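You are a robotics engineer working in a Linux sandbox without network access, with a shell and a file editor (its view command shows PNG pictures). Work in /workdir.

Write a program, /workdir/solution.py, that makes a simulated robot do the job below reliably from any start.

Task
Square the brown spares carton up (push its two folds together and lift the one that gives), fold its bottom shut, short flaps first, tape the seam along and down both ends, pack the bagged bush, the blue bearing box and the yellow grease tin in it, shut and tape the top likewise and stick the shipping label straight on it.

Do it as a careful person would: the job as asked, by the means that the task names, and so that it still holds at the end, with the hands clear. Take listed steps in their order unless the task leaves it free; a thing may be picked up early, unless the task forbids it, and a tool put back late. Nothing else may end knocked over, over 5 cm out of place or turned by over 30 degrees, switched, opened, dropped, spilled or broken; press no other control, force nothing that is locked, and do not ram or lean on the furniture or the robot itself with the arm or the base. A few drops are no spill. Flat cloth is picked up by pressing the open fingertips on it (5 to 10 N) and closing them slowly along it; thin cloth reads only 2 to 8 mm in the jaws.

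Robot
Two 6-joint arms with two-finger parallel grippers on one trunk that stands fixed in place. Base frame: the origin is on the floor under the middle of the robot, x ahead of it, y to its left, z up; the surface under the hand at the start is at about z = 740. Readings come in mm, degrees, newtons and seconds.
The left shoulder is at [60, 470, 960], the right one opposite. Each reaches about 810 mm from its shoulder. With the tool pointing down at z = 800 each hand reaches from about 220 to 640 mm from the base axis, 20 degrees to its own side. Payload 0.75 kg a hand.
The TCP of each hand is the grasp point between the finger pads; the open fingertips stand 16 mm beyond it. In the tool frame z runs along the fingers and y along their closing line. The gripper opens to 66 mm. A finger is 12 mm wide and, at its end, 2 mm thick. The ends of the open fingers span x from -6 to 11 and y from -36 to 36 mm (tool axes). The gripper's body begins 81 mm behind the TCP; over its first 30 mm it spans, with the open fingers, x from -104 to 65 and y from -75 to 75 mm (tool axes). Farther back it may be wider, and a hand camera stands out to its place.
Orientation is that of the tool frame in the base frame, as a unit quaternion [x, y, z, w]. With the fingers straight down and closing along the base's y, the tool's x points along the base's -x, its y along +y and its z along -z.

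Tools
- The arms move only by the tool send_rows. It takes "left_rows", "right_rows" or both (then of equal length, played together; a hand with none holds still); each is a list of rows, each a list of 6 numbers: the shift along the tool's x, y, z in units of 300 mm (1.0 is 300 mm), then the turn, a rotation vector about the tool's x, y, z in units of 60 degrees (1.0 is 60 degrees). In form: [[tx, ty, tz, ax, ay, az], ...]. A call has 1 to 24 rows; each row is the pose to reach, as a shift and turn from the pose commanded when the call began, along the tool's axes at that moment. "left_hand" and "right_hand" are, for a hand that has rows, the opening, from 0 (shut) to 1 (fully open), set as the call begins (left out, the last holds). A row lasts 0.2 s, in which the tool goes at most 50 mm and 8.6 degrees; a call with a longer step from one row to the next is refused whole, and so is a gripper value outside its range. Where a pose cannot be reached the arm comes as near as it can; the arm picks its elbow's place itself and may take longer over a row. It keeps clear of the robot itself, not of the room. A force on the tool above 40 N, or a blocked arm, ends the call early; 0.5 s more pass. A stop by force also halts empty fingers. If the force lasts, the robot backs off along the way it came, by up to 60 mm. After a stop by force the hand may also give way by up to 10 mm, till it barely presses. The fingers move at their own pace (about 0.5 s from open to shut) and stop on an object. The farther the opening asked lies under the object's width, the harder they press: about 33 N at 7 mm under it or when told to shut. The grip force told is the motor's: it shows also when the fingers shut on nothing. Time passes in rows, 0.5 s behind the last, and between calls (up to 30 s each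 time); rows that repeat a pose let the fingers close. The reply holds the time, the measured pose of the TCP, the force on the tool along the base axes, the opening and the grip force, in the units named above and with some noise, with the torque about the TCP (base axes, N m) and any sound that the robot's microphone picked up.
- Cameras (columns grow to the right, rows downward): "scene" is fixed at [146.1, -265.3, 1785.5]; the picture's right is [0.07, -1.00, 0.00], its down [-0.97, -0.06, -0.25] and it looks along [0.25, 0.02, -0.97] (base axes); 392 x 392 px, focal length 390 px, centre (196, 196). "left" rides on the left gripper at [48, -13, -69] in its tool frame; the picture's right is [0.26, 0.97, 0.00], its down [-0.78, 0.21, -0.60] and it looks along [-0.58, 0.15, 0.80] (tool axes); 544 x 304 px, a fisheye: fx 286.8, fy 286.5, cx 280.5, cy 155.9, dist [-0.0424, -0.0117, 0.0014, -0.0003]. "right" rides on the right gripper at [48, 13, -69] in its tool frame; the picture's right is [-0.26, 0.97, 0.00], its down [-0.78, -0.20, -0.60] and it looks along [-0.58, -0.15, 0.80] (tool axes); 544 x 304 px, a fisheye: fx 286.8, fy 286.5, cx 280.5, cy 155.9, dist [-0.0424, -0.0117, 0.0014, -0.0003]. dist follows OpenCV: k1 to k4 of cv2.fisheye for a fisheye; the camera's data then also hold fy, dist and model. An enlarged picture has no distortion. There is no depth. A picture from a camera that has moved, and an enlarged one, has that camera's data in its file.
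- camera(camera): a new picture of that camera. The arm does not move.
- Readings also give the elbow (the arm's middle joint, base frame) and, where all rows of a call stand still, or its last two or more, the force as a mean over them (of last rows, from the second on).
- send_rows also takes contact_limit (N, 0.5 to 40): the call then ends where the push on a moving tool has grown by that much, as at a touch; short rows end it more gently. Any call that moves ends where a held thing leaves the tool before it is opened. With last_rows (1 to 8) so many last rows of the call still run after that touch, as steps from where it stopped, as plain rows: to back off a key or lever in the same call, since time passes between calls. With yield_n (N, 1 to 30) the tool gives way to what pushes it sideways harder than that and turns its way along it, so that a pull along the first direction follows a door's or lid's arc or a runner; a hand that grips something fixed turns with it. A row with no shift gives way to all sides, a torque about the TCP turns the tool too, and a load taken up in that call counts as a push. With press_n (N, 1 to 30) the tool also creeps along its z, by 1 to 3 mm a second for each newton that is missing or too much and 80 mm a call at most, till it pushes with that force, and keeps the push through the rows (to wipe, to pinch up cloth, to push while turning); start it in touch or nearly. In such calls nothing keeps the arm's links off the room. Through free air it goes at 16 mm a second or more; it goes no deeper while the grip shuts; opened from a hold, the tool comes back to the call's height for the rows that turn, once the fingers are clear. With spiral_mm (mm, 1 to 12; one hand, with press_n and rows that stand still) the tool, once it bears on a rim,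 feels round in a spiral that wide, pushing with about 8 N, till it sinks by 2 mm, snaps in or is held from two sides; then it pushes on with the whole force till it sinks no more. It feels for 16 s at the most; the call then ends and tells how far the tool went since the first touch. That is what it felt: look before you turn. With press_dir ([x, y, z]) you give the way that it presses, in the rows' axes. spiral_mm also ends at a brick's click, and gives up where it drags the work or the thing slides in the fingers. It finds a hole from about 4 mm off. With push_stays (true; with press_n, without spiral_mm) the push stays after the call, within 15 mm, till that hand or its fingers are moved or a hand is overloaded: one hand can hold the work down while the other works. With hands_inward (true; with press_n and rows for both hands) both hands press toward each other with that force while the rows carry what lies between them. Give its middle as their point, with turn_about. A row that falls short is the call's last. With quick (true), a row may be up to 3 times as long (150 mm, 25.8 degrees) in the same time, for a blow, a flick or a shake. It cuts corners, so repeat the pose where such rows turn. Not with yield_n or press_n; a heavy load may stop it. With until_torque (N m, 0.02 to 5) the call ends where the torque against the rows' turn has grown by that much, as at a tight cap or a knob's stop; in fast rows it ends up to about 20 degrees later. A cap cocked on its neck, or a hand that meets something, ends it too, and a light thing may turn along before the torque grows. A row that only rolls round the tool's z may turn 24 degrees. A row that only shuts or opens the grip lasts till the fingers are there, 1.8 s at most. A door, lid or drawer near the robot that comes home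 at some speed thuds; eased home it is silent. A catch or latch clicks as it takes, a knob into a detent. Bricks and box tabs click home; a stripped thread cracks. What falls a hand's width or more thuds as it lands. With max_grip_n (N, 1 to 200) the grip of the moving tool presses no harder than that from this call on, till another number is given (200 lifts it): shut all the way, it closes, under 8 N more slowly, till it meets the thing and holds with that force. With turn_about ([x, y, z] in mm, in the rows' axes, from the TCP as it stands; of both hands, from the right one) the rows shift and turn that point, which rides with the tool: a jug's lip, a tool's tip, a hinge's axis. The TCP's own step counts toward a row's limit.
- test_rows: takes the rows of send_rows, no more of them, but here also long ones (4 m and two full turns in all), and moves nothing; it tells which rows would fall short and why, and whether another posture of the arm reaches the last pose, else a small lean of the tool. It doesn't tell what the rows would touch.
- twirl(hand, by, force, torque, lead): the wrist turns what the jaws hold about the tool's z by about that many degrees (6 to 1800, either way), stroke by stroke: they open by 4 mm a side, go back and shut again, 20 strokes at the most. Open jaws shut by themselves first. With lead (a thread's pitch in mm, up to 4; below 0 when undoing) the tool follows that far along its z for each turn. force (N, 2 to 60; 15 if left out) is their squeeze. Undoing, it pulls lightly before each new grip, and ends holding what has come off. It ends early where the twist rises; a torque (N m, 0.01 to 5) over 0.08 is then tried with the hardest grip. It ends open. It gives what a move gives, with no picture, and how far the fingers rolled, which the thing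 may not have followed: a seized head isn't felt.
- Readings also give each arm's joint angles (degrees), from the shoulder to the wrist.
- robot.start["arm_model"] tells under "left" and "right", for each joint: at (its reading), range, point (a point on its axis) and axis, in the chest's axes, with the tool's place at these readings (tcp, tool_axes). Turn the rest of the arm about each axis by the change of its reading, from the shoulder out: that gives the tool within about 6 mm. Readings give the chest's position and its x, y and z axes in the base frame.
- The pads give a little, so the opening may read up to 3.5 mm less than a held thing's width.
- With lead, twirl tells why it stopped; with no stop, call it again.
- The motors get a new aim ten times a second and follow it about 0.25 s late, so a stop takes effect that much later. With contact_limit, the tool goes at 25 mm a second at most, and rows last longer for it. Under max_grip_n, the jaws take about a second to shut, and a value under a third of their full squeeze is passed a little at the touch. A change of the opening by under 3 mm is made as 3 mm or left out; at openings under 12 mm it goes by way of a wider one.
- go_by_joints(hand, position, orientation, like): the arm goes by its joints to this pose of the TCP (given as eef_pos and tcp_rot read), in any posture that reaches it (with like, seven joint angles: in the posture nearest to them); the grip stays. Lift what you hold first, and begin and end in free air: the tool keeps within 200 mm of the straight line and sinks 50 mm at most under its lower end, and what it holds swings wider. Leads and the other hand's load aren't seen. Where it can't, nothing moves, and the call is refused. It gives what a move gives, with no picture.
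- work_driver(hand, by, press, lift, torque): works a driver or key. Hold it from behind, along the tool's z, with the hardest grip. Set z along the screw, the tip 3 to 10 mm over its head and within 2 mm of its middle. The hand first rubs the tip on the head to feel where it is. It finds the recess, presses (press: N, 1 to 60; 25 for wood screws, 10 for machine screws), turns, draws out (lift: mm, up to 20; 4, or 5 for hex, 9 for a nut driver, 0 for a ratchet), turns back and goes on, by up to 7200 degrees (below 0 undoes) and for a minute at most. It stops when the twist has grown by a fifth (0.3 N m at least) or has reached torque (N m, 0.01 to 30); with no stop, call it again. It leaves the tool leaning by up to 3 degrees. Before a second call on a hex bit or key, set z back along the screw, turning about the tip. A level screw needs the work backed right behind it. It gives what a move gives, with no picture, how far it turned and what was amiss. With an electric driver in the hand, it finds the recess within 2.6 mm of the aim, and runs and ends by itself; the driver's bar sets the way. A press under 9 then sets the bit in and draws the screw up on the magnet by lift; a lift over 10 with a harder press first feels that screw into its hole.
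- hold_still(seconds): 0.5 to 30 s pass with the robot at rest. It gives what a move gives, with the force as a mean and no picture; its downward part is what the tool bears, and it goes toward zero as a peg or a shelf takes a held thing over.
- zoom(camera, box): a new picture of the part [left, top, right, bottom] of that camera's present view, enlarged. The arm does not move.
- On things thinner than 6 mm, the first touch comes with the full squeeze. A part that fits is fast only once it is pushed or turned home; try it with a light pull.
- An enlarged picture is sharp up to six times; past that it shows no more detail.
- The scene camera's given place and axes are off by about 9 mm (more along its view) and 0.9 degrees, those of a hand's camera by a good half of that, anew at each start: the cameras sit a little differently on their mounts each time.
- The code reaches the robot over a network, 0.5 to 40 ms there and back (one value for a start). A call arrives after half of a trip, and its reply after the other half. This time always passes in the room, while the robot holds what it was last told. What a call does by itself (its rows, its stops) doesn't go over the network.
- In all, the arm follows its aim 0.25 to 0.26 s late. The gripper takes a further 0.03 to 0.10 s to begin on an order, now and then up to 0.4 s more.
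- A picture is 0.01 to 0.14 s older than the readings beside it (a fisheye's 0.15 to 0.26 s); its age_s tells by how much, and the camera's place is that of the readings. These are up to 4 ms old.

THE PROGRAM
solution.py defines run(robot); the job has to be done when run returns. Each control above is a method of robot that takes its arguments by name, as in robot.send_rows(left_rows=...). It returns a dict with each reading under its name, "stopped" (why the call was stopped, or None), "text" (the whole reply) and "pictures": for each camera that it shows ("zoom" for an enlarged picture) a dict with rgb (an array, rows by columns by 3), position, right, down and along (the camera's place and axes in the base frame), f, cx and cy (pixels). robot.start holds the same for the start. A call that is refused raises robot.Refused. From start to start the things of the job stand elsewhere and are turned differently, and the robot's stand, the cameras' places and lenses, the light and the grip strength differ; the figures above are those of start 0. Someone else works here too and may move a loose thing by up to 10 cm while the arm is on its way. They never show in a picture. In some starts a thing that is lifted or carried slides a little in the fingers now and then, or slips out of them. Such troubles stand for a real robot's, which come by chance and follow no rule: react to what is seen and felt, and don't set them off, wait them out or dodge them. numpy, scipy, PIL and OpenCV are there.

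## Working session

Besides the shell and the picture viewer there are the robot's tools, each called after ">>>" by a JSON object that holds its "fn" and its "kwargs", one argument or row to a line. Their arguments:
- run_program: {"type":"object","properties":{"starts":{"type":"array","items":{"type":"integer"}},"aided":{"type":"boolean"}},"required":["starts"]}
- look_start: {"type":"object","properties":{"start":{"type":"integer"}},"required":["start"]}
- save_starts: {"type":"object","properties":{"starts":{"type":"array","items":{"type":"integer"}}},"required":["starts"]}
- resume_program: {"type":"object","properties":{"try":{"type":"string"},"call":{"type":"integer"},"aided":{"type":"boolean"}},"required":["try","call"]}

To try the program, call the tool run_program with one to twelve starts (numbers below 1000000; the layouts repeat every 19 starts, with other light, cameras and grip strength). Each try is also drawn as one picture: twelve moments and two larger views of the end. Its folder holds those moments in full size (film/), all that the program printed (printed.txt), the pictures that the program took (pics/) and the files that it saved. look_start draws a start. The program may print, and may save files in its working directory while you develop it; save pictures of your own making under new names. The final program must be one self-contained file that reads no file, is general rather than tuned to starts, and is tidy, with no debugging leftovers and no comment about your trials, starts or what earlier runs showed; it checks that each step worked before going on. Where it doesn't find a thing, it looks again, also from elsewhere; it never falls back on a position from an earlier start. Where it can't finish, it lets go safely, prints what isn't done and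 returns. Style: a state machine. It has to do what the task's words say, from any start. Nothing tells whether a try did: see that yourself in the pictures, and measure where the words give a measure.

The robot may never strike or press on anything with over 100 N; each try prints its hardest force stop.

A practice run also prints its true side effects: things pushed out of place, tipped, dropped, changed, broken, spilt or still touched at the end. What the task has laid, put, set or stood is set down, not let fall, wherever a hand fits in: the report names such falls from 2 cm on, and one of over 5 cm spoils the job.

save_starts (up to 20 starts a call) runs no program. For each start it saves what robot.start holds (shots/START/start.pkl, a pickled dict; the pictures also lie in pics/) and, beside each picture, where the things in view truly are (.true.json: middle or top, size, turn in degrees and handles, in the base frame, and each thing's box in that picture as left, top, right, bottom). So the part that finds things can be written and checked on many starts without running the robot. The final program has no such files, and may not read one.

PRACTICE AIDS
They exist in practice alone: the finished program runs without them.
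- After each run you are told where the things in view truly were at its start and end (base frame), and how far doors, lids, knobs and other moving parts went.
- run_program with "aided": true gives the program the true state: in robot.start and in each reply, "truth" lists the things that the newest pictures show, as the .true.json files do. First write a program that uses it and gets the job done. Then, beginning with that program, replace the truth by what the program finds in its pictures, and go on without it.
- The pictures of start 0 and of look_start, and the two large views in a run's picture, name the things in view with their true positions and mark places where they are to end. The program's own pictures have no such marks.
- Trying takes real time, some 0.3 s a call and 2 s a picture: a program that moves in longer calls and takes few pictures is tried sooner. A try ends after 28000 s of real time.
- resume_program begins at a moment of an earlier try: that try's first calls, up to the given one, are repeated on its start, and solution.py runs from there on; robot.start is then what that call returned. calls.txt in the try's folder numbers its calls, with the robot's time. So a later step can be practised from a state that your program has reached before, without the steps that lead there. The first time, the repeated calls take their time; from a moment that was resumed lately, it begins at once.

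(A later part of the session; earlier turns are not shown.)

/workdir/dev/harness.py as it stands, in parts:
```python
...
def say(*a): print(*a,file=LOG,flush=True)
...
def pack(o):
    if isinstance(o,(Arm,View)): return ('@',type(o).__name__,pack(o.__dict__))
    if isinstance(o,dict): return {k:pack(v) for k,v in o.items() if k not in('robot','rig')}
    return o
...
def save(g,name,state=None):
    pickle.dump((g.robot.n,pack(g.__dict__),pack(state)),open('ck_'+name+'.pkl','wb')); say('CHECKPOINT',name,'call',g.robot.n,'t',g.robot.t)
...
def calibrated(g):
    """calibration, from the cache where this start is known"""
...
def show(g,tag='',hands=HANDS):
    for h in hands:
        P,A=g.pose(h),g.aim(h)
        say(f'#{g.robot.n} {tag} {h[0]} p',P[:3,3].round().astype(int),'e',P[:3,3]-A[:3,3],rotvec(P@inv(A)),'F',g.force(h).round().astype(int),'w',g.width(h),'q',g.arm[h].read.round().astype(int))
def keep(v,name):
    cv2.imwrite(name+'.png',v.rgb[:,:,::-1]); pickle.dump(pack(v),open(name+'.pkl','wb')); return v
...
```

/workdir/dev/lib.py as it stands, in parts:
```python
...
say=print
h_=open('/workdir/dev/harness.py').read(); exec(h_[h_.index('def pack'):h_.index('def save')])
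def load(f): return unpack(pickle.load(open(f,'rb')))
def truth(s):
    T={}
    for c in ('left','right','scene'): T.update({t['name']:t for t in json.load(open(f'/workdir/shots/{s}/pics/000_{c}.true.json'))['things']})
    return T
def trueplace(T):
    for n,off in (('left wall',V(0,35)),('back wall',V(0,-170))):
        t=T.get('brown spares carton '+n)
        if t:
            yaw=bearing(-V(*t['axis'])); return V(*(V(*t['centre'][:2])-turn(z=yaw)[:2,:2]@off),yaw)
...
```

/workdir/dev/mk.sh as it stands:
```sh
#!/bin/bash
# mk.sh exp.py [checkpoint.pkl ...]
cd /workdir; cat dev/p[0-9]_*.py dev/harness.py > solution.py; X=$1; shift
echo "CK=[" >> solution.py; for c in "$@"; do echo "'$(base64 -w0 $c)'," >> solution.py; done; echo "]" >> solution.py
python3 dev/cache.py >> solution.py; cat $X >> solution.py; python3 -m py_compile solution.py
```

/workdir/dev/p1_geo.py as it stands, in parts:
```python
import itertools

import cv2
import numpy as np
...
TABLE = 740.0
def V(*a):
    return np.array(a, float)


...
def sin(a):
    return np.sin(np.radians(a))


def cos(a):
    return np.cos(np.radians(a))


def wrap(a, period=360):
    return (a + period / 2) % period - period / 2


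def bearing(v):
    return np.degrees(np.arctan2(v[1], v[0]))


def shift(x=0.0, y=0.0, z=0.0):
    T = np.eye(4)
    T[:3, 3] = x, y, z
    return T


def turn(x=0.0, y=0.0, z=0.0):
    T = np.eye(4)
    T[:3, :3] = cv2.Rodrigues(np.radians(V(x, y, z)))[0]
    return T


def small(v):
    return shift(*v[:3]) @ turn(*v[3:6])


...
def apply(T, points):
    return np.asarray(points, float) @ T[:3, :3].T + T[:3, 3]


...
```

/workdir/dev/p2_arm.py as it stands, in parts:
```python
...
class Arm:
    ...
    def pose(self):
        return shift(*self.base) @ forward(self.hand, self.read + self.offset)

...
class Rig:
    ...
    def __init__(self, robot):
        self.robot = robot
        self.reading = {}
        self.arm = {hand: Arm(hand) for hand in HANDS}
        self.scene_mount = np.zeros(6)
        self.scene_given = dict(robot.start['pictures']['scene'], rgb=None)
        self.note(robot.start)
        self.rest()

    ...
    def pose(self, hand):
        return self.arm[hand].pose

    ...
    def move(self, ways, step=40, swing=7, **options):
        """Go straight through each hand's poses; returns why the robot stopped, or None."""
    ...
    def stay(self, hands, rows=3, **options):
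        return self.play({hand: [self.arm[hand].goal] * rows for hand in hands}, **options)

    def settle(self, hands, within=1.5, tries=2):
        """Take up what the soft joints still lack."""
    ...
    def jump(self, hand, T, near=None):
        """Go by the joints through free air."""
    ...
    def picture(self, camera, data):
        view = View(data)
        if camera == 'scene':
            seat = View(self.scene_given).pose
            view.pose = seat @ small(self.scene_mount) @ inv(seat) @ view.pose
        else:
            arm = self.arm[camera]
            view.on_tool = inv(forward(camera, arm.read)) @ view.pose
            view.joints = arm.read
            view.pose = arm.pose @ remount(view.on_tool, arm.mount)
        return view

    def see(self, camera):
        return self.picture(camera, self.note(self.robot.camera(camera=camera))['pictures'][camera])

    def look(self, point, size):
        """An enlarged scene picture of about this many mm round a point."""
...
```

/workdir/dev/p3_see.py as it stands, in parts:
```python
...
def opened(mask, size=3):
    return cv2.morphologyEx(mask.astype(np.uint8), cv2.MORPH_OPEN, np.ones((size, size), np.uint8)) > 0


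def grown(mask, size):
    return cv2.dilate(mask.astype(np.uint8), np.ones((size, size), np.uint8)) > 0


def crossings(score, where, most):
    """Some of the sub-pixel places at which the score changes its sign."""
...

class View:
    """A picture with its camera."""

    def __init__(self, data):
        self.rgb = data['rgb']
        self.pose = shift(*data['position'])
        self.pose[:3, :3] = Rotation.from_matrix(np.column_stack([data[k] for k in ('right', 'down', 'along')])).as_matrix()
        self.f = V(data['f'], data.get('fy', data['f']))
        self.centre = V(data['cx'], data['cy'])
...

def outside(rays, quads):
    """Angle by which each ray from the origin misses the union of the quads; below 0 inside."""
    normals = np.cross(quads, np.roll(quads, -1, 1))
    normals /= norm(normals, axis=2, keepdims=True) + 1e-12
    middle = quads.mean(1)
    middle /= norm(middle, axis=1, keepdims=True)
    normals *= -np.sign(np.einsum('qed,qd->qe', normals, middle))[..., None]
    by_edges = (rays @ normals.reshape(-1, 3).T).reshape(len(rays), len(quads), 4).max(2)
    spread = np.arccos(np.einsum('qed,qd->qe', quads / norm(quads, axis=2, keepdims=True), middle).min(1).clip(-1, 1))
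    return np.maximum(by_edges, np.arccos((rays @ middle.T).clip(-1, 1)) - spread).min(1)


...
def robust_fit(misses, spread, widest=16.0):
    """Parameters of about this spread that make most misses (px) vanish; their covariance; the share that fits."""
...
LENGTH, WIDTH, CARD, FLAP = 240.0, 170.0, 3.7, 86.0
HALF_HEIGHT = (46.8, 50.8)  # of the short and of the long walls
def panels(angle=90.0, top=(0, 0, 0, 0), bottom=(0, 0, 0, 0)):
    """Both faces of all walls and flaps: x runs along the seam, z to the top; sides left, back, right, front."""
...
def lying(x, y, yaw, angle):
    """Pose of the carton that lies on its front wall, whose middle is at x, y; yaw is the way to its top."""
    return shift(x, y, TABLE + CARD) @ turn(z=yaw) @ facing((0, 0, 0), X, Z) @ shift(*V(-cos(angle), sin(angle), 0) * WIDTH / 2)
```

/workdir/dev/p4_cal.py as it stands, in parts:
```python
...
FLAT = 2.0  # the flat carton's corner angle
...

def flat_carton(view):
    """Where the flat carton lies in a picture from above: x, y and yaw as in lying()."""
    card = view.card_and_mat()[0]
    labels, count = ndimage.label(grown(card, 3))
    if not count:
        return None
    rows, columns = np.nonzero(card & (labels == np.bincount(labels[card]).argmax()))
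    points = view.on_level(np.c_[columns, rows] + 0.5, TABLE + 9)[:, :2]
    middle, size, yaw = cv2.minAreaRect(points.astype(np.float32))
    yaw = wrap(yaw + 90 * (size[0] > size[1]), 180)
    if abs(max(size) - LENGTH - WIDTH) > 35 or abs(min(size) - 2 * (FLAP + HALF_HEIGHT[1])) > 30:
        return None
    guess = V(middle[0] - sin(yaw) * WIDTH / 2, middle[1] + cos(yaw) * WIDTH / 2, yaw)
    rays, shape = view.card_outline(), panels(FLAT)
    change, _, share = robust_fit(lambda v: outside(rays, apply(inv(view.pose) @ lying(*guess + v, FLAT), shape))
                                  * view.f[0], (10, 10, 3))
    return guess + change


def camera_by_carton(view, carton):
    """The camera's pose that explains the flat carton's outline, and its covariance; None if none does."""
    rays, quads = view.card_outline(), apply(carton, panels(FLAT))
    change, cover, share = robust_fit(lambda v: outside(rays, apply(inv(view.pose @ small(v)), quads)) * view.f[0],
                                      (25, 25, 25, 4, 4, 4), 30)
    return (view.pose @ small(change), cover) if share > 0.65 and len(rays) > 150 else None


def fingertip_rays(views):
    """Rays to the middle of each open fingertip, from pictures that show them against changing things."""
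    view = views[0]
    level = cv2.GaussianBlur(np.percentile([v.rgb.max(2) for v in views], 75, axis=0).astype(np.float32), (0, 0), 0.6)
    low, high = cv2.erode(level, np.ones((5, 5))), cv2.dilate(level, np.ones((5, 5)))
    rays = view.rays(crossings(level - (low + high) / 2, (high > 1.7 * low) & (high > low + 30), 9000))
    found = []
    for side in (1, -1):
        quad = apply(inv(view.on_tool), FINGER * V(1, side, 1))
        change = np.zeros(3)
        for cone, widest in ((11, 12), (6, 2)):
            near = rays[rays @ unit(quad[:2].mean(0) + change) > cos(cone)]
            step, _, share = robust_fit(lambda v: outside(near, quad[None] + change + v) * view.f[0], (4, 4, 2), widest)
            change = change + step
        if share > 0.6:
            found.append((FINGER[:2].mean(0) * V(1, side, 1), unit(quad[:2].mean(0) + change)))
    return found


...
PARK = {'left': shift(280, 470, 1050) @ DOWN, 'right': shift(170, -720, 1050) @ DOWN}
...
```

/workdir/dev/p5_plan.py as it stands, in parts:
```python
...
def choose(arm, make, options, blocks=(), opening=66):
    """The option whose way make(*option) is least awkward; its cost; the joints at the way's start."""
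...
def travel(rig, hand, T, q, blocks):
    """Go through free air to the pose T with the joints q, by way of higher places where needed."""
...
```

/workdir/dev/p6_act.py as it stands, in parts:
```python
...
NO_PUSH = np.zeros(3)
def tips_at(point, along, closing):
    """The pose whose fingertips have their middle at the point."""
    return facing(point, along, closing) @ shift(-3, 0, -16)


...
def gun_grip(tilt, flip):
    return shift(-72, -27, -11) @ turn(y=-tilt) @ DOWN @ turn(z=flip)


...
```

View /workdir/tmp/a.png

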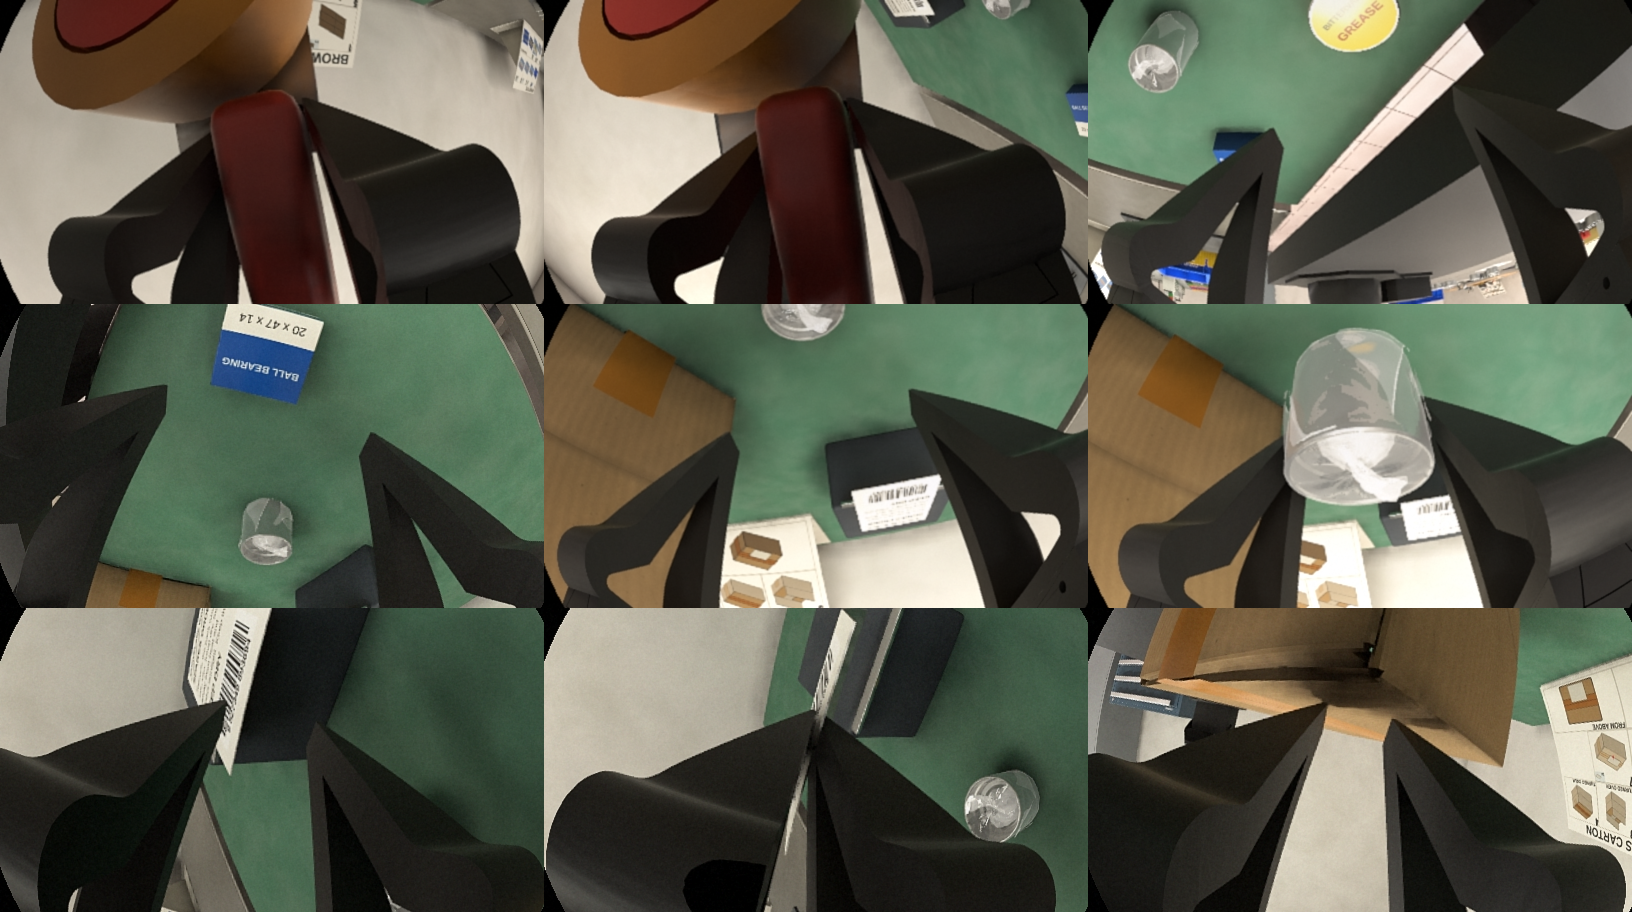

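```bash
cd /workdir; mkdir -p old; cp -r dev old/dev_1; python3 - <<'E'
s=open('dev/p3_see.py').read()
a=s.index('class View:'); b=s.index('def outside(')
view='''def tint(rgb):
    """Factors for red, green and blue that make the green mat in this picture grey."""
    image = cv2.blur(rgb.astype(np.float32), (3, 3)).reshape(-1, 3) + 2
    red, _, blue = np.log(image / image[:, 1:2]).T
    mat = (red < -0.17) & (red > -0.55) & (blue < -0.05) & (blue > -0.45) & (image[:, 1] > 45)
    return np.exp(-V(np.median(red[mat]), 0, np.median(blue[mat]))) if mat.sum() > 500 else V(1.38, 1, 1.23)


# least and most red, least and most blue (as logs of their ratio to green), least brightness; all against the mat
COLOURS = {'mat': (-0.16, 0.13, -0.2, 0.16, 0.25), 'card': (0.4, 0.78, -0.4, 0.0, 0.3), 'tape': (0.56, 0.98, -1.9, -0.4, 0.25),
           'red': (1.0, 3, -0.4, 0.5, 0.1), 'yellow': (0.2, 0.56, -4, -0.35, 1.0), 'blue': (-1.5, 0.2, 0.42, 2, 0.2),
           'pale': (0.16, 0.45, 0.04, 0.33, 0.8), 'white': (0.16, 0.45, 0.0, 0.33, 1.2)}


class View:
    """A picture with its camera."""

    def __init__(self, data, balance=1.0):
        self.rgb, self.balance = data['rgb'], balance
        self.pose = shift(*data['position'])
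        self.pose[:3, :3] = Rotation.from_matrix(np.column_stack([data[k] for k in ('right', 'down', 'along')])).as_matrix()
        self.f = V(data['f'], data.get('fy', data['f']))
        self.centre = V(data['cx'], data['cy'])
        self.dist = data.get('dist')

    def bend(self, angle):
        return 1 + sum(k * angle ** (2 * i + 2) for i, k in enumerate(self.dist))

    def project(self, points):
        p = apply(inv(self.pose), points)
        r = norm(p[..., :2], axis=-1, keepdims=True) + 1e-9
        angle = np.minimum(np.arctan2(r, p[..., 2:]), 1.4)
        return self.centre + self.f * p[..., :2] / r * (np.tan(angle) if self.dist is None else angle * self.bend(angle))

    def rays(self, pixels):
        """Unit directions of pixels in the camera's own axes."""
        xy = (np.asarray(pixels, float) - self.centre) / self.f
        r = norm(xy, axis=-1, keepdims=True) + 1e-9
        angle = np.arctan(r)
        if self.dist is not None:
            for _ in range(9):
                angle = r / self.bend(np.minimum(angle, 1.4))
        return np.concatenate([xy / r * np.sin(angle), np.cos(angle)], -1)

    @cached_property
    def image(self):
        return (cv2.GaussianBlur(self.rgb.astype(np.float32), (0, 0), 0.7) + 2) * self.balance

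    @cached_property
    def masks(self):
        level = self.image[..., 1]
        red, blue = np.log(self.image[..., 0] / level), np.log(self.image[..., 2] / level)
        hues = {name: (red > c[0]) & (red < c[1]) & (blue > c[2]) & (blue < c[3]) for name, c in COLOURS.items()}
        table = (hues['mat'] | hues['card']) & (level > 30)
        usual = np.median(level[table]) if table.mean() > 0.03 else 110
        return {name: hue & (level > COLOURS[name][4] * usual) for name, hue in hues.items()}

    def mask(self, *colours):
        return np.any([self.masks[name] for name in colours], axis=0)

    def at(self, points, *colours):
        """How much the picture has these colours where the points appear; without colours, whether they appear."""
        u = (self.project(points) - 0.5).reshape(-1, 2)
        mask = self.mask(*colours) if colours else self.rgb.max(2) > 3
        return ndimage.map_coordinates(mask.astype(np.float32), u.T[::-1], order=1).reshape(np.shape(points)[:-1])

    def outline(self, colours, ground, most=300):
        """Rays to the places where these colours meet those of the ground."""
        thing, ground = (cv2.GaussianBlur(opened(self.mask(*c)).astype(np.float32), (0, 0), 1.5) for c in (colours, ground))
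        return self.rays(crossings(thing - ground, (thing > 0.08) & (ground > 0.08), most))

    def card_outline(self, most=400):
        """Rays to the places where card meets the mat."""
        near = grown(opened(self.mask('card')), 7) & grown(opened(self.mask('mat')), 7)
        return self.rays(crossings(self.image[..., 0] - 1.33 * self.image[..., 1], near, most))

    def misses(self, rays, pose, quads):
        """Pixels by which each ray misses the outline of the quads at this pose."""
        return outside(rays, apply(inv(self.pose) @ pose, quads)) * self.f[0]


def grid(frame, length, width, step):
    """Points in rows and columns on the frame's xy plane."""
    x, y = np.mgrid[-length / 2:length / 2 + 1e-6:step, -width / 2:width / 2 + 1e-6:step]
    return apply(frame, np.dstack([x, y, 0 * x]))


def patches(mask):
    """The mask's connected parts, the largest first."""
    labels, count = ndimage.label(mask)
    return [labels == i + 1 for i in np.argsort(-np.bincount(labels.ravel())[1:])[:8]]


def rectangle(points):
    """Middle, size and turn (within 45 degrees) of the least rectangle round points in a plane."""
    middle, size, yaw = cv2.minAreaRect(points[:, :2].astype(np.float32))
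    return V(*middle), V(*size)[::1 if abs(wrap(yaw, 180)) <= 45 else -1], wrap(yaw, 90)


'''
s=s[:a]+view+s[b:]
open('dev/p3_see.py','w').write(s)

s=open('dev/p1_geo.py').read().replace("import itertools\n","import itertools\nfrom functools import cached_property\n"); open('dev/p1_geo.py','w').write(s)
s=open('dev/p2_arm.py').read()
s=s.replace("        self.scene_given = dict(robot.start['pictures']['scene'], rgb=None)\n","        self.scene_given = robot.start['pictures']['scene']\n        self.balance = {camera: tint(data['rgb']) for camera, data in robot.start['pictures'].items()}\n")
s=s.replace("view = View(data)","view = View(data, self.balance[camera])")
open('dev/p2_arm.py','w').write(s)

s=open('dev/p4_cal.py').read()
a=s.index('def flat_carton'); b=s.index('def fingertip_rays')
s=s[:a]+'''def flat_carton(view):
    """Where the flat carton lies in a picture from above: x, y and yaw as in lying(); None if it is not seen."""
    points = grid(shift(400, -250, TABLE + 9), 700, 1200, 3)
    card = opened(view.at(points, 'card') > 0.5)
    parts = patches(grown(card, 5))
    if not parts or parts[0].sum() < 3000:
        return None
    middle, size, yaw = rectangle(points[card & parts[0]])
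    hidden = (V(2 * (FLAP + HALF_HEIGHT[1]), LENGTH + WIDTH) - size) / 2
    rays, shape, fits = view.card_outline(), panels(FLAT), []
    for sides in itertools.product(*((1, -1) if h > 8 else (0,) for h in hidden)):
        guess = V(*middle + turn(z=yaw)[:2, :2] @ (hidden * sides + V(0, WIDTH / 2)), yaw)
        change, _, share = robust_fit(lambda v: view.misses(rays, lying(*guess + v, FLAT), shape), (10, 10, 3))
        inner = grid(shift(*(guess + change)[:2], TABLE + 9) @ turn(z=yaw) @ shift(y=-WIDTH / 2), 250, 380, 10)
        fits.append((share - 3 * view.at(inner, 'mat').mean(), guess + change))
    score, place = max(fits, key=lambda fit: fit[0])
    return place if score > 0.4 else None


def camera_by_carton(view, carton):
    """The camera's pose that explains the flat carton's outline, and its covariance; None if none does."""
    rays, quads = view.card_outline(), apply(carton, panels(FLAT))
    change, cover, share = robust_fit(lambda v: outside(rays, apply(inv(view.pose @ small(v)), quads)) * view.f[0],
                                      (25, 25, 25, 4, 4, 4), 30)
    return (view.pose @ small(change), cover) if share > 0.65 and len(rays) > 150 else None


'''+s[b:]
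open('dev/p4_cal.py','w').write(s)
s=open('dev/harness.py').read()
s=s.replace("if k not in('robot','rig')}","if k not in('robot','rig','image','masks')}")
open('dev/harness.py','w').write(s)
E
cat dev/cache.py; python3 - <<'E'
exec(open('/workdir/dev/lib.py').read())
for s in range(19):
    st=pickle.load(open(f'/workdir/shots/{s}/start.pkl','rb')); d=st['pictures']['scene']; v=View(d,tint(d['rgb'])); t=time.time()
    p=flat_carton(v); print(s,p,None if p is None else p-trueplace(truth(s)),[np.log(tint(x['rgb']))[::2].round(2).tolist() for x in st['pictures'].values()],round(time.time()-t,1))
E
```

```text
import glob,pickle,base64,numpy as np,os
K={}
for f in sorted(glob.glob('/workdir/runs/009_*/ck_cal.pkl')):
    S=int(f.split('start')[1].split('/')[0]); n,g,st=pickle.load(open(f,'rb')); s0=pickle.load(open(f'/workdir/shots/{S}/start.pkl','rb'))
    K[S]=(np.r_[s0['left_eef_pos'],s0['right_eef_pos']],S,{h:(a[2]['offset'],a[2]['mount'],a[2]['base']) for h,a in g['arm'].items()},g['scene_mount'],st['place'])
for f in sorted(glob.glob('/workdir/runs/*/cal.pkl')):
    S=int(f.split('start')[1].split('/')[0]); sig,a,sm,p=pickle.load(open(f,'rb')); K[S]=(sig,S,a,sm,p)
print("KNOWN='%s'"%base64.b64encode(pickle.dumps(list(K.values()))).decode())
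0 [ 382.9 -223.8   11.4] [ -3.8 -10.4   0.4] [[0.26, 0.25], [0.26, 0.22], [0.29, 0.21]] 0.2
1 [ 407.2 -155.2  -20.4] [ 0.4  6.6 -0. ] [[0.29, 0.24], [0.28, 0.2], [0.31, 0.22]] 0.1
2 [ 354.3 -203.6   -8.2] [ 0.9 -4.1  1. ] [[0.34, 0.18], [0.28, 0.23], [0.35, 0.19]] 0.1
3 [ 409.1 -100.7   -0.9] [-10.9  -5.7  -0.9] [[0.33, 0.18], [0.37, 0.17], [0.36, 0.18]] 0.1
4 [ 365.1 -128.6    9. ] [21.2  6.9 -0.7] [[0.31, 0.25], [0.28, 0.25], [0.3, 0.25]] 0.2
5 [ 414.9 -198.     0.1] [-5.1 -3.   0.1] [[0.27, 0.27], [0.29, 0.24], [0.26, 0.24]] 0.1
6 [ 357.6 -208.6    0.2] [-12.4 -13.6   0.2] [[0.39, 0.18], [0.38, 0.18], [0.35, 0.17]] 0.2
7 [ 434.6 -149.5   -0.1] [14.6 -4.5 -0.1] [[0.28, 0.26], [0.28, 0.28], [0.36, 0.22]] 0.3
8 [ 347.1 -284.4   13.3] [ -7.5 -10.2   0.7] [[0.3, 0.2], [0.31, 0.2], [0.28, 0.23]] 0.1
9 [ 308.4 -168.8    4.8] [-20.7   0.1  -0.3] [[0.3, 0.2], [0.29, 0.19], [0.3, 0.21]] 0.1
10 [ 459.  -237.5   -1.1] [-11.    7.5  -1.1] [[0.35, 0.15], [0.32, 0.15], [0.38, 0.13]] 0.1
11 [ 471.3 -199.8    0.7] [18.6 -5.8 -0.4] [[0.31, 0.18], [0.31, 0.17], [0.34, 0.16]] 0.2
12 [ 270.2 -240.5    1.2] [-7.5 -0.5  0.1] [[0.29, 0.21], [0.31, 0.2], [0.31, 0.21]] 0.3
13 [ 398.3 -133.1   -0.4] [28.3 11.9 -0.4] [[0.3, 0.25], [0.3, 0.25], [0.31, 0.25]] 0.1
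14 [ 416.2 -224.1   -9.1] [14.4 13.5 -0.5] [[0.3, 0.22], [0.3, 0.2], [0.28, 0.22]] 0.1
15 [304.  -49.8  -0.8] [-16.   -4.8  -0.8] [[0.29, 0.21], [0.34, 0.17], [0.29, 0.21]] 0.2
16 [ 396.4 -263.3    3.5] [ 5.7 -5.3  0.7] [[0.28, 0.25], [0.3, 0.24], [0.39, 0.18]] 0.1
17 [ 400.  -224.5    8.2] [ -5.2 -19.9  -0.4] [[0.29, 0.25], [0.28, 0.23], [0.33, 0.23]] 0.3
18 [ 384.2 -112.8   10.5] [ 3.9 -2.4  0. ] [[0.33, 0.18], [0.36, 0.17], [0.33, 0.17]] 0.2
```

```bash
cd /workdir; cat > dev/e26.py <<'E'
def main(g,st):
    global KNOWN
    KNOWN=base64.b64encode(pickle.dumps([])); see=g.see; k=[0]
    def spy(c):
        v=see(c); k[0]+=1; v.truth=g.robot.fresh; keep(v,'k%02d%s'%(k[0],c[0])); return v
    g.see=spy; place=calibrated(g); del g.see
    def kp(v,n): v.truth=g.robot.fresh; keep(v,n); return v
    for c in ('scene','left','right'): kp(g.see(c),'p'+c[0])
    T=g.robot.truth
    for n in ('bagged bush','blue bearing box','yellow grease tin','shipping label','red tape gun'):
        if n in T: kp(g.look(V(*T[n]['centre']),400 if 'gun' in n else 260),'z'+n[:3])
    t=T['red tape gun']; G=shift(*t['centre'])@turn(z=t['yaw'])@shift(38,10); H=gun_grip(35,180)
    way=[shift(z=100)@G@H@shift(x=-30,z=-60),G@H@shift(z=-60),G@H]
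    o,_,q=choose(g.arm['right'],lambda:way,[()],[],48); travel(g,'right',way[0],q,[]); g.settle(['right']); kp(g.see('right'),'g0')
    g.move({'right':way[1]},grip={'right':48}); g.settle(['right']); kp(g.see('right'),'g1')
    g.move({'right':way[2]},step=10); g.stay(['right'],1); kp(g.see('right'),'g2'); g.move({'right':way[1::-1]})
    save(g,'cal',dict(place=place))
    F=shift(*place[:2],TABLE+11)@turn(z=place[2])@shift(y=-85); say('place',place)
    d=shift(*F[:3,3]+V(np.clip(370-place[0],-40,40),15,0))@turn(z=place[2]-np.sign(place[2])*6)
    def make(lean,roll): return [A@tips_at(V(0,0,z),V(sin(lean),0,-cos(lean)),V(sin(roll),cos(roll),0)) for A,z in ((F,80),(F,0),(d,0),(d,80))]
    o,_,q=choose(g.arm['right'],make,[(l,r) for l in (0,20) for r in (0,180)]); w=make(*o)
    travel(g,'right',w[0],q,[]); g.move({'right':shift(z=15)@w[1]},grip={'right':66}); g.move({'right':w[1]},step=6); g.stay(['right'],3,push={'right':-10*Z}); show(g,'press',['right'])
    g.move({'right':w[2]},step=8,swing=2); g.stay(['right'],2); show(g,'dragged',['right'])
    g.move({'right':shift(z=20)@w[2]},step=8,push={'right':NO_PUSH}); g.move({'right':w[3]}); g.jump('right',PARK['right'])
    p=flat_carton(kp(g.look(F[:3,3],650),'d')); W=d@shift(y=85); say('want',V(*W[:2,3],bearing(W[:2,0]))-place,'got',p-place)
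E
dev/mk.sh dev/e26.py
```

```text
(no output)
```

>>> {"fn": "run_program", "kwargs": {
  "starts": [1,2,8,10,12,14],
  "aided": true
}}

```text
start 1: the program ran to its end; ended at 80 s after 79 calls; force stops 0; side effects: none; picture: runs/054_start1/film.png
truly, at the start (base frame, mm): bagged bush middle [269.0, 177.0, 760.0], turned 1.0 degrees; brown spares carton inside top [365.0, -146.0, 828.0], turned -111.0 degrees; blue bearing box middle [232.0, -16.0, 751.0], turned -180.0 degrees; yellow grease tin middle [282.0, 89.0, 755.0], turned -171.0 degrees; shipping label middle [418.0, 45.0, 815.0], turned -91.0 degrees; brown spares carton left wall middle [419.0, -129.0, 749.0], turned to 2.0 degrees (shut 90.0, open 0.0); brown spares carton front bottom flap middle [319.0, -129.0, 742.0], turned to 0.0 degrees (shut 90.0, open 0.0); brown spares carton left bottom flap middle [335.0, -97.0, 749.0], turned to 0.0 degrees (shut 90.0, open 0.0); brown spares carton back wall middle [347.0, -321.0, 752.0], turned to 178.0 degrees (shut 90.0, open 0.0); brown spares carton left top flap middle [503.0, -161.0, 749.0], turned to 0.0 degrees (shut 90.0, open 0.0); brown spares carton front top flap middle [495.0, -195.0, 742.0], turned to 0.0 degrees (shut 90.0, open 0.0); brown spares carton back bottom flap middle [259.0, -288.0, 752.0], turned to 0.0 degrees (shut 90.0, open 0.0); label feeder middle [444.0, 45.0, 777.0], turned -91.0 degrees; brown spares carton back top flap middle [435.0, -354.0, 752.0], turned to 0.0 degrees (shut 90.0, open 0.0); carton leaflet middle [727.0, -214.0, 873.0], turned -86.0 degrees
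truly, at the end (base frame, mm): bagged bush middle [269.0, 177.0, 760.0], turned 1.0 degrees; brown spares carton inside top [333.0, -137.0, 828.0], turned -109.0 degrees; blue bearing box middle [232.0, -16.0, 751.0], turned -180.0 degrees; yellow grease tin middle [282.0, 89.0, 755.0], turned -171.0 degrees; shipping label middle [418.0, 45.0, 815.0], turned -91.0 degrees; green tote tag middle [270.0, 605.0, 783.0], turned -90.0 degrees; cross divider middle [435.0, 568.0, 768.0], turned 0.0 degrees; cross divider middle [435.0, 616.0, 768.0], turned 0.0 degrees; divider stand middle [383.0, 640.0, 753.0], turned -90.0 degrees; cross divider middle [435.0, 664.0, 768.0], turned 0.0 degrees; red tape gun middle [434.0, -643.0, 769.0], turned 8.0 degrees
truly, parts that move: brown spares carton left wall turns from 90 (shut) to 0 (open) degrees: 2 at the start, 2 to 2 on the way, 2 at the end; brown spares carton front bottom flap turns from 90 (shut) to 0 (open) degrees: 0 at the start, 0 to 0.1 on the way, 0 at the end; brown spares carton left bottom flap turns from 90 (shut) to 0 (open) degrees: 0 at the start, 0 to 0 on the way, 0 at the end; brown spares carton back wall turns from 90 (shut) to 0 (open) degrees: 178 at the start, 178 to 178 on the way, 178 at the end; brown spares carton left top flap turns from 90 (shut) to 0 (open) degrees: 0 at the start, 0 to 0 on the way, 0 at the end; brown spares carton front top flap turns from 90 (shut) to 0 (open) degrees: 0 at the start, 0 to 0 on the way, 0 at the end; brown spares carton back bottom flap turns from 90 (shut) to 0 (open) degrees: 0 at the start, 0 to 0 on the way, 0 at the end; brown spares carton back top flap turns from 90 (shut) to 0 (open) degrees: 0 at the start, 0 to 0 on the way, 0 at the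 end

start 2: the program ran to its end; ended at 51 s after 57 calls; force stops 0; side effects: none; picture: runs/054_start2/film.png
truly, at the start (base frame, mm): brown spares carton middle [354.0, -200.0, 742.0], turned -99.0 degrees; bagged bush middle [319.0, 103.0, 760.0], turned -63.0 degrees; brown spares carton inside top [310.0, -193.0, 828.0], turned -99.0 degrees; blue bearing box middle [318.0, 8.0, 751.0], turned -166.0 degrees; yellow grease tin middle [414.0, 170.0, 755.0], turned -103.0 degrees; shipping label middle [454.0, 10.0, 815.0], turned -93.0 degrees; label feeder middle [480.0, 8.0, 777.0], turned -93.0 degrees; brown spares carton left wall middle [359.0, -165.0, 749.0], turned to 2.0 degrees (shut 90.0, open 0.0); brown spares carton left bottom flap middle [270.0, -151.0, 749.0], turned to 0.0 degrees (shut 90.0, open 0.0); brown spares carton left top flap middle [448.0, -180.0, 749.0], turned to 0.0 degrees (shut 90.0, open 0.0); brown spares carton front bottom flap middle [261.0, -185.0, 742.0], turned to 0.0 degrees (shut 90.0, open 0.0); brown spares carton front top flap middle [446.0, -215.0, 742.0], turned to 0.0 degrees (shut 90.0, open 0.0); brown spares carton back wall middle [327.0, -368.0, 752.0], turned to 178.0 degrees (shut 90.0, open 0.0); brown spares carton back bottom flap middle [234.0, -353.0, 752.0], turned to 0.0 degrees (shut 90.0, open 0.0); brown spares carton back top flap middle [420.0, -383.0, 752.0], turned to 0.0 degrees (shut 90.0, open 0.0); carton leaflet middle [643.0, -319.0, 873.0], turned -91.0 degrees
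truly, at the end (base frame, mm): brown spares carton middle [354.0, -200.0, 742.0], turned -99.0 degrees; bagged bush middle [319.0, 103.0, 760.0], turned -63.0 degrees; brown spares carton inside top [310.0, -193.0, 828.0], turned -99.0 degrees; blue bearing box middle [318.0, 8.0, 751.0], turned -166.0 degrees; yellow grease tin middle [414.0, 170.0, 755.0], turned -103.0 degrees; shipping label middle [454.0, 10.0, 815.0], turned -93.0 degrees; green tote tag middle [220.0, 605.0, 783.0], turned -90.0 degrees; cross divider middle [385.0, 568.0, 768.0], turned 0.0 degrees; cross divider middle [385.0, 616.0, 768.0], turned 0.0 degrees; divider stand middle [333.0, 640.0, 753.0], turned -90.0 degrees; cross divider middle [385.0, 664.0, 768.0], turned 0.0 degrees; red tape gun middle [351.0, -630.0, 769.0], turned -7.0 degrees
truly, parts that move: brown spares carton left wall turns from 90 (shut) to 0 (open) degrees: 2 at the start, 2 to 2 on the way, 2 at the end; brown spares carton left bottom flap turns from 90 (shut) to 0 (open) degrees: 0 at the start, 0 to 0 on the way, 0 at the end; brown spares carton left top flap turns from 90 (shut) to 0 (open) degrees: 0 at the start, 0 to 0 on the way, 0 at the end; brown spares carton front bottom flap turns from 90 (shut) to 0 (open) degrees: 0 at the start, 0 to 0 on the way, 0 at the end; brown spares carton front top flap turns from 90 (shut) to 0 (open) degrees: 0 at the start, 0 to 0 on the way, 0 at the end; brown spares carton back wall turns from 90 (shut) to 0 (open) degrees: 178 at the start, 178 to 178 on the way, 178 at the end; brown spares carton back bottom flap turns from 90 (shut) to 0 (open) degrees: 0 at the start, 0 to 0 on the way, 0 at the end; brown spares carton back top flap turns from 90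 (shut) to 0 (open) degrees: 0 at the start, 0 to 0 on the way, 0 at the end
EXC

start 8: the program ran to its end; ended at 77 s after 78 calls; force stops 0; side effects: none; picture: runs/054_start8/film.png
truly, at the start (base frame, mm): brown spares carton middle [355.0, -274.0, 742.0], turned -77.0 degrees; bagged bush middle [329.0, 3.0, 760.0], turned -66.0 degrees; brown spares carton inside top [311.0, -284.0, 828.0], turned -77.0 degrees; blue bearing box middle [396.0, -95.0, 751.0], turned 105.0 degrees; yellow grease tin middle [284.0, 150.0, 755.0], turned -85.0 degrees; shipping label middle [486.0, 5.0, 815.0], turned -97.0 degrees; brown spares carton back wall middle [392.0, -440.0, 752.0], turned to 178.0 degrees (shut 90.0, open 0.0); brown spares carton back bottom flap middle [300.0, -460.0, 752.0], turned to 0.0 degrees (shut 90.0, open 0.0); brown spares carton back top flap middle [483.0, -419.0, 752.0], turned to 0.0 degrees (shut 90.0, open 0.0); brown spares carton left wall middle [347.0, -240.0, 749.0], turned to 2.0 degrees (shut 90.0, open 0.0); brown spares carton front bottom flap middle [263.0, -294.0, 742.0], turned to 0.0 degrees (shut 90.0, open 0.0); brown spares carton front top flap middle [446.0, -253.0, 742.0], turned to 0.0 degrees (shut 90.0, open 0.0); brown spares carton left bottom flap middle [259.0, -259.0, 749.0], turned to 0.0 degrees (shut 90.0, open 0.0); brown spares carton left top flap middle [435.0, -220.0, 749.0], turned to 0.0 degrees (shut 90.0, open 0.0); label feeder middle [512.0, 1.0, 777.0], turned -97.0 degrees; red tape gun middle [445.0, -677.0, 769.0], turned 24.0 degrees
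truly, at the end (base frame, mm): bagged bush middle [329.0, 3.0, 760.0], turned -66.0 degrees; brown spares carton inside top [334.0, -267.0, 828.0], turned -82.0 degrees; blue bearing box middle [396.0, -95.0, 751.0], turned 105.0 degrees; yellow grease tin middle [284.0, 150.0, 755.0], turned -85.0 degrees; shipping label middle [486.0, 5.0, 815.0], turned -97.0 degrees; green tote tag middle [270.0, 555.0, 783.0], turned -90.0 degrees; cross divider middle [435.0, 518.0, 768.0], turned 0.0 degrees; cross divider middle [435.0, 566.0, 768.0], turned 0.0 degrees; divider stand middle [383.0, 590.0, 753.0], turned -90.0 degrees; cross divider middle [435.0, 614.0, 768.0], turned 0.0 degrees; red tape gun middle [445.0, -677.0, 769.0], turned 24.0 degrees; brown spares carton right bottom flap middle [316.0, -476.0, 745.0], turned to -0.0 degrees (shut 90.0, open 0.0); brown spares carton back bottom flap middle [307.0, -442.0, 752.0], turned to 0.0 degrees (shut 90.0, open 0.0)
truly, parts that move: brown spares carton back wall turns from 90 (shut) to 0 (open) degrees: 178 at the start, 178 to 178 on the way, 178 at the end; brown spares carton back bottom flap turns from 90 (shut) to 0 (open) degrees: 0 at the start, 0 to 0 on the way, 0 at the end; brown spares carton back top flap turns from 90 (shut) to 0 (open) degrees: 0 at the start, 0 to 0 on the way, 0 at the end; brown spares carton left wall turns from 90 (shut) to 0 (open) degrees: 2 at the start, 2 to 2 on the way, 2 at the end; brown spares carton front bottom flap turns from 90 (shut) to 0 (open) degrees: 0 at the start, 0 to 0.1 on the way, 0.1 at the end; brown spares carton front top flap turns from 90 (shut) to 0 (open) degrees: 0 at the start, 0 to 0.1 on the way, 0.1 at the end; brown spares carton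 left bottom flap turns from 90 (shut) to 0 (open) degrees: 0 at the start, 0 to 0 on the way, 0 at the end; brown spares carton left top flap turns from 90 (shut) to 0 (open) degrees: 0 at the start, 0 to 0 on the way, 0 at the end

start 10: the program ran to its end; ended at 76 s after 75 calls; force stops 0; side effects: none; picture: runs/054_start10/film.png
truly, at the start (base frame, mm): brown spares carton middle [470.0, -245.0, 742.0], turned -90.0 degrees; bagged bush middle [431.0, 41.0, 760.0], turned -36.0 degrees; brown spares carton inside top [425.0, -245.0, 828.0], turned -90.0 degrees; blue bearing box middle [551.0, 107.0, 751.0], turned -136.0 degrees; yellow grease tin middle [454.0, 125.0, 755.0], turned -27.0 degrees; shipping label middle [600.0, -20.0, 815.0], turned -90.0 degrees; brown spares carton front bottom flap middle [376.0, -245.0, 742.0], turned to 0.0 degrees (shut 90.0, open 0.0); brown spares carton left bottom flap middle [380.0, -210.0, 749.0], turned to 0.0 degrees (shut 90.0, open 0.0); brown spares carton back bottom flap middle [376.0, -415.0, 752.0], turned to 0.0 degrees (shut 90.0, open 0.0); brown spares carton left wall middle [470.0, -210.0, 749.0], turned to 2.0 degrees (shut 90.0, open 0.0); brown spares carton back wall middle [470.0, -415.0, 752.0], turned to 178.0 degrees (shut 90.0, open 0.0); brown spares carton left top flap middle [560.0, -210.0, 749.0], turned to 0.0 degrees (shut 90.0, open 0.0); brown spares carton front top flap middle [564.0, -245.0, 742.0], turned to 0.0 degrees (shut 90.0, open 0.0); brown spares carton back top flap middle [564.0, -415.0, 752.0], turned to 0.0 degrees (shut 90.0, open 0.0); label feeder middle [626.0, -20.0, 777.0], turned -90.0 degrees
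truly, at the end (base frame, mm): brown spares carton middle [428.0, -236.0, 742.0], turned -87.0 degrees; bagged bush middle [431.0, 41.0, 760.0], turned -36.0 degrees; brown spares carton inside top [383.0, -238.0, 828.0], turned -87.0 degrees; blue bearing box middle [551.0, 107.0, 751.0], turned -136.0 degrees; yellow grease tin middle [454.0, 125.0, 755.0], turned -27.0 degrees; shipping label middle [600.0, -20.0, 815.0], turned -90.0 degrees; green tote tag middle [370.0, 555.0, 783.0], turned -90.0 degrees; cross divider middle [535.0, 518.0, 768.0], turned 0.0 degrees; divider stand middle [483.0, 590.0, 753.0], turned -90.0 degrees; cross divider middle [535.0, 566.0, 768.0], turned 0.0 degrees; cross divider middle [535.0, 614.0, 768.0], turned 0.0 degrees
truly, parts that move: brown spares carton front bottom flap turns from 90 (shut) to 0 (open) degrees: 0 at the start, 0 to 0 on the way, 0 at the end; brown spares carton left bottom flap turns from 90 (shut) to 0 (open) degrees: 0 at the start, 0 to 0 on the way, 0 at the end; brown spares carton back bottom flap turns from 90 (shut) to 0 (open) degrees: 0 at the start, 0 to 0 on the way, 0 at the end; brown spares carton left wall turns from 90 (shut) to 0 (open) degrees: 2 at the start, 2 to 2 on the way, 2 at the end; brown spares carton back wall turns from 90 (shut) to 0 (open) degrees: 178 at the start, 178 to 178 on the way, 178 at the end; brown spares carton left top flap turns from 90 (shut) to 0 (open) degrees: 0 at the start, 0 to 0 on the way, 0 at the end; brown spares carton front top flap turns from 90 (shut) to 0 (open) degrees: 0 at the start, 0 to 0 on the way, 0 at the end; brown spares carton back top flap turns from 90 (shut) to 0 (open) degrees: 0 at the start, 0 to 0 on the way,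 0 at the end

start 12: the program ran to its end; ended at 77 s after 77 calls; force stops 0; side effects: none; picture: runs/054_start12/film.png
truly, at the start (base frame, mm): brown spares carton middle [278.0, -240.0, 742.0], turned -89.0 degrees; bagged bush middle [275.0, 37.0, 760.0], turned -65.0 degrees; brown spares carton inside top [233.0, -241.0, 828.0], turned -89.0 degrees; blue bearing box middle [240.0, 118.0, 751.0], turned -20.0 degrees; yellow grease tin middle [332.0, 224.0, 755.0], turned 155.0 degrees; shipping label middle [378.0, 24.0, 815.0], turned -74.0 degrees; label feeder middle [403.0, 31.0, 777.0], turned -74.0 degrees; brown spares carton left wall middle [277.0, -205.0, 749.0], turned to 2.0 degrees (shut 90.0, open 0.0); brown spares carton left top flap middle [367.0, -202.0, 749.0], turned to 0.0 degrees (shut 90.0, open 0.0); brown spares carton front top flap middle [372.0, -237.0, 742.0], turned to 0.0 degrees (shut 90.0, open 0.0); brown spares carton back wall middle [282.0, -410.0, 752.0], turned to 178.0 degrees (shut 90.0, open 0.0); brown spares carton left bottom flap middle [187.0, -207.0, 749.0], turned to 0.0 degrees (shut 90.0, open 0.0); brown spares carton back top flap middle [376.0, -407.0, 752.0], turned to 0.0 degrees (shut 90.0, open 0.0); brown spares carton front bottom flap middle [184.0, -242.0, 742.0], turned to 0.0 degrees (shut 90.0, open 0.0); brown spares carton back bottom flap middle [188.0, -412.0, 752.0], turned to 0.0 degrees (shut 90.0, open 0.0); carton leaflet middle [620.0, -392.0, 873.0], turned -91.0 degrees
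truly, at the end (base frame, mm): brown spares carton middle [322.0, -224.0, 742.0], turned -94.0 degrees; bagged bush middle [275.0, 37.0, 760.0], turned -65.0 degrees; brown spares carton inside top [277.0, -221.0, 828.0], turned -94.0 degrees; blue bearing box middle [240.0, 118.0, 751.0], turned -20.0 degrees; yellow grease tin middle [332.0, 224.0, 755.0], turned 155.0 degrees; shipping label middle [378.0, 24.0, 815.0], turned -74.0 degrees; green tote tag middle [220.0, 605.0, 783.0], turned -90.0 degrees; cross divider middle [385.0, 568.0, 768.0], turned 0.0 degrees; cross divider middle [385.0, 616.0, 768.0], turned 0.0 degrees; red tape gun middle [345.0, -629.0, 769.0], turned 31.0 degrees; divider stand middle [333.0, 640.0, 753.0], turned -90.0 degrees; cross divider middle [385.0, 664.0, 768.0], turned 0.0 degrees; brown spares carton right bottom flap middle [219.0, -423.0, 745.0], turned to 0.0 degrees (shut 90.0, open 0.0); brown spares carton right wall middle [309.0, -428.0, 745.0], turned to 2.0 degrees (shut 90.0, open 0.0); brown spares carton back bottom flap middle [217.0, -387.0, 752.0], turned to 0.0 degrees (shut 90.0, open 0.0)
truly, parts that move: brown spares carton left wall turns from 90 (shut) to 0 (open) degrees: 2 at the start, 2 to 2 on the way, 2 at the end; brown spares carton left top flap turns from 90 (shut) to 0 (open) degrees: 0 at the start, 0 to 0 on the way, 0 at the end; brown spares carton front top flap turns from 90 (shut) to 0 (open) degrees: 0 at the start, 0 to 0.1 on the way, 0.1 at the end; brown spares carton back wall turns from 90 (shut) to 0 (open) degrees: 178 at the start, 178 to 178 on the way, 178 at the end; brown spares carton left bottom flap turns from 90 (shut) to 0 (open) degrees: 0 at the start,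 0 to 0 on the way, 0 at the end; brown spares carton back top flap turns from 90 (shut) to 0 (open) degrees: 0 at the start, 0 to 0 on the way, 0 at the end; brown spares carton front bottom flap turns from 90 (shut) to 0 (open) degrees: 0 at the start, 0 to 0 on the way, 0 at the end; brown spares carton back bottom flap turns from 90 (shut) to 0 (open) degrees: 0 at the start, 0 to 0 on the way, 0 at the end

start 14: the program ran to its end; ended at 80 s after 78 calls; force stops 0; side effects: none; picture: runs/054_start14/film.png
truly, at the start (base frame, mm): brown spares carton middle [402.0, -238.0, 742.0], turned -99.0 degrees; bagged bush middle [594.0, -177.0, 760.0], turned 57.0 degrees; brown spares carton inside top [358.0, -231.0, 828.0], turned -99.0 degrees; blue bearing box middle [340.0, -8.0, 751.0], turned 168.0 degrees; yellow grease tin middle [468.0, 214.0, 755.0], turned 127.0 degrees; shipping label middle [540.0, 14.0, 815.0], turned -103.0 degrees; brown spares carton left wall middle [407.0, -203.0, 749.0], turned to 2.0 degrees (shut 90.0, open 0.0); brown spares carton back wall middle [376.0, -406.0, 752.0], turned to 178.0 degrees (shut 90.0, open 0.0); brown spares carton front top flap middle [495.0, -252.0, 742.0], turned to 0.0 degrees (shut 90.0, open 0.0); brown spares carton left top flap middle [496.0, -217.0, 749.0], turned to 0.0 degrees (shut 90.0, open 0.0); brown spares carton back top flap middle [469.0, -420.0, 752.0], turned to 0.0 degrees (shut 90.0, open 0.0); brown spares carton front bottom flap middle [309.0, -224.0, 742.0], turned to 0.0 degrees (shut 90.0, open 0.0); brown spares carton left bottom flap middle [318.0, -190.0, 749.0], turned to 0.0 degrees (shut 90.0, open 0.0); brown spares carton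 back bottom flap middle [283.0, -392.0, 752.0], turned to 0.0 degrees (shut 90.0, open 0.0); label feeder middle [565.0, 8.0, 777.0], turned -103.0 degrees; carton leaflet middle [787.0, -298.0, 873.0], turned -92.0 degrees
truly, at the end (base frame, mm): brown spares carton middle [375.0, -226.0, 742.0], turned -97.0 degrees; bagged bush middle [594.0, -177.0, 760.0], turned 57.0 degrees; brown spares carton inside top [331.0, -221.0, 828.0], turned -97.0 degrees; blue bearing box middle [340.0, -8.0, 751.0], turned 168.0 degrees; yellow grease tin middle [468.0, 214.0, 755.0], turned 127.0 degrees; shipping label middle [540.0, 14.0, 815.0], turned -103.0 degrees; green tote tag middle [320.0, 605.0, 783.0], turned -90.0 degrees; cross divider middle [485.0, 568.0, 768.0], turned 0.0 degrees; cross divider middle [485.0, 616.0, 768.0], turned 0.0 degrees; divider stand middle [433.0, 640.0, 753.0], turned -90.0 degrees; cross divider middle [485.0, 664.0, 768.0], turned 0.0 degrees; red tape gun middle [463.0, -631.0, 769.0], turned 19.0 degrees; brown spares carton right bottom flap middle [262.0, -420.0, 745.0], turned to -0.0 degrees (shut 90.0, open 0.0)
truly, parts that move: brown spares carton left wall turns from 90 (shut) to 0 (open) degrees: 2 at the start, 2 to 2 on the way, 2 at the end; brown spares carton back wall turns from 90 (shut) to 0 (open) degrees: 178 at the start, 178 to 178 on the way, 178 at the end; brown spares carton front top flap turns from 90 (shut) to 0 (open) degrees: 0 at the start, 0 to 0 on the way, 0 at the end; brown spares carton left top flap turns from 90 (shut) to 0 (open) degrees: 0 at the start, 0 to 0 on the way, 0 at the end; brown spares carton back top flap turns from 90 (shut) to 0 (open) degrees: 0 at the start,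 0 to 0 on the way, 0 at the end; brown spares carton front bottom flap turns from 90 (shut) to 0 (open) degrees: 0 at the start, 0 to 0.1 on the way, 0.1 at the end; brown spares carton left bottom flap turns from 90 (shut) to 0 (open) degrees: 0 at the start, 0 to 0 on the way, 0 at the end; brown spares carton back bottom flap turns from 90 (shut) to 0 (open) degrees: 0 at the start, 0 to 0 on the way, 0 at the end
```

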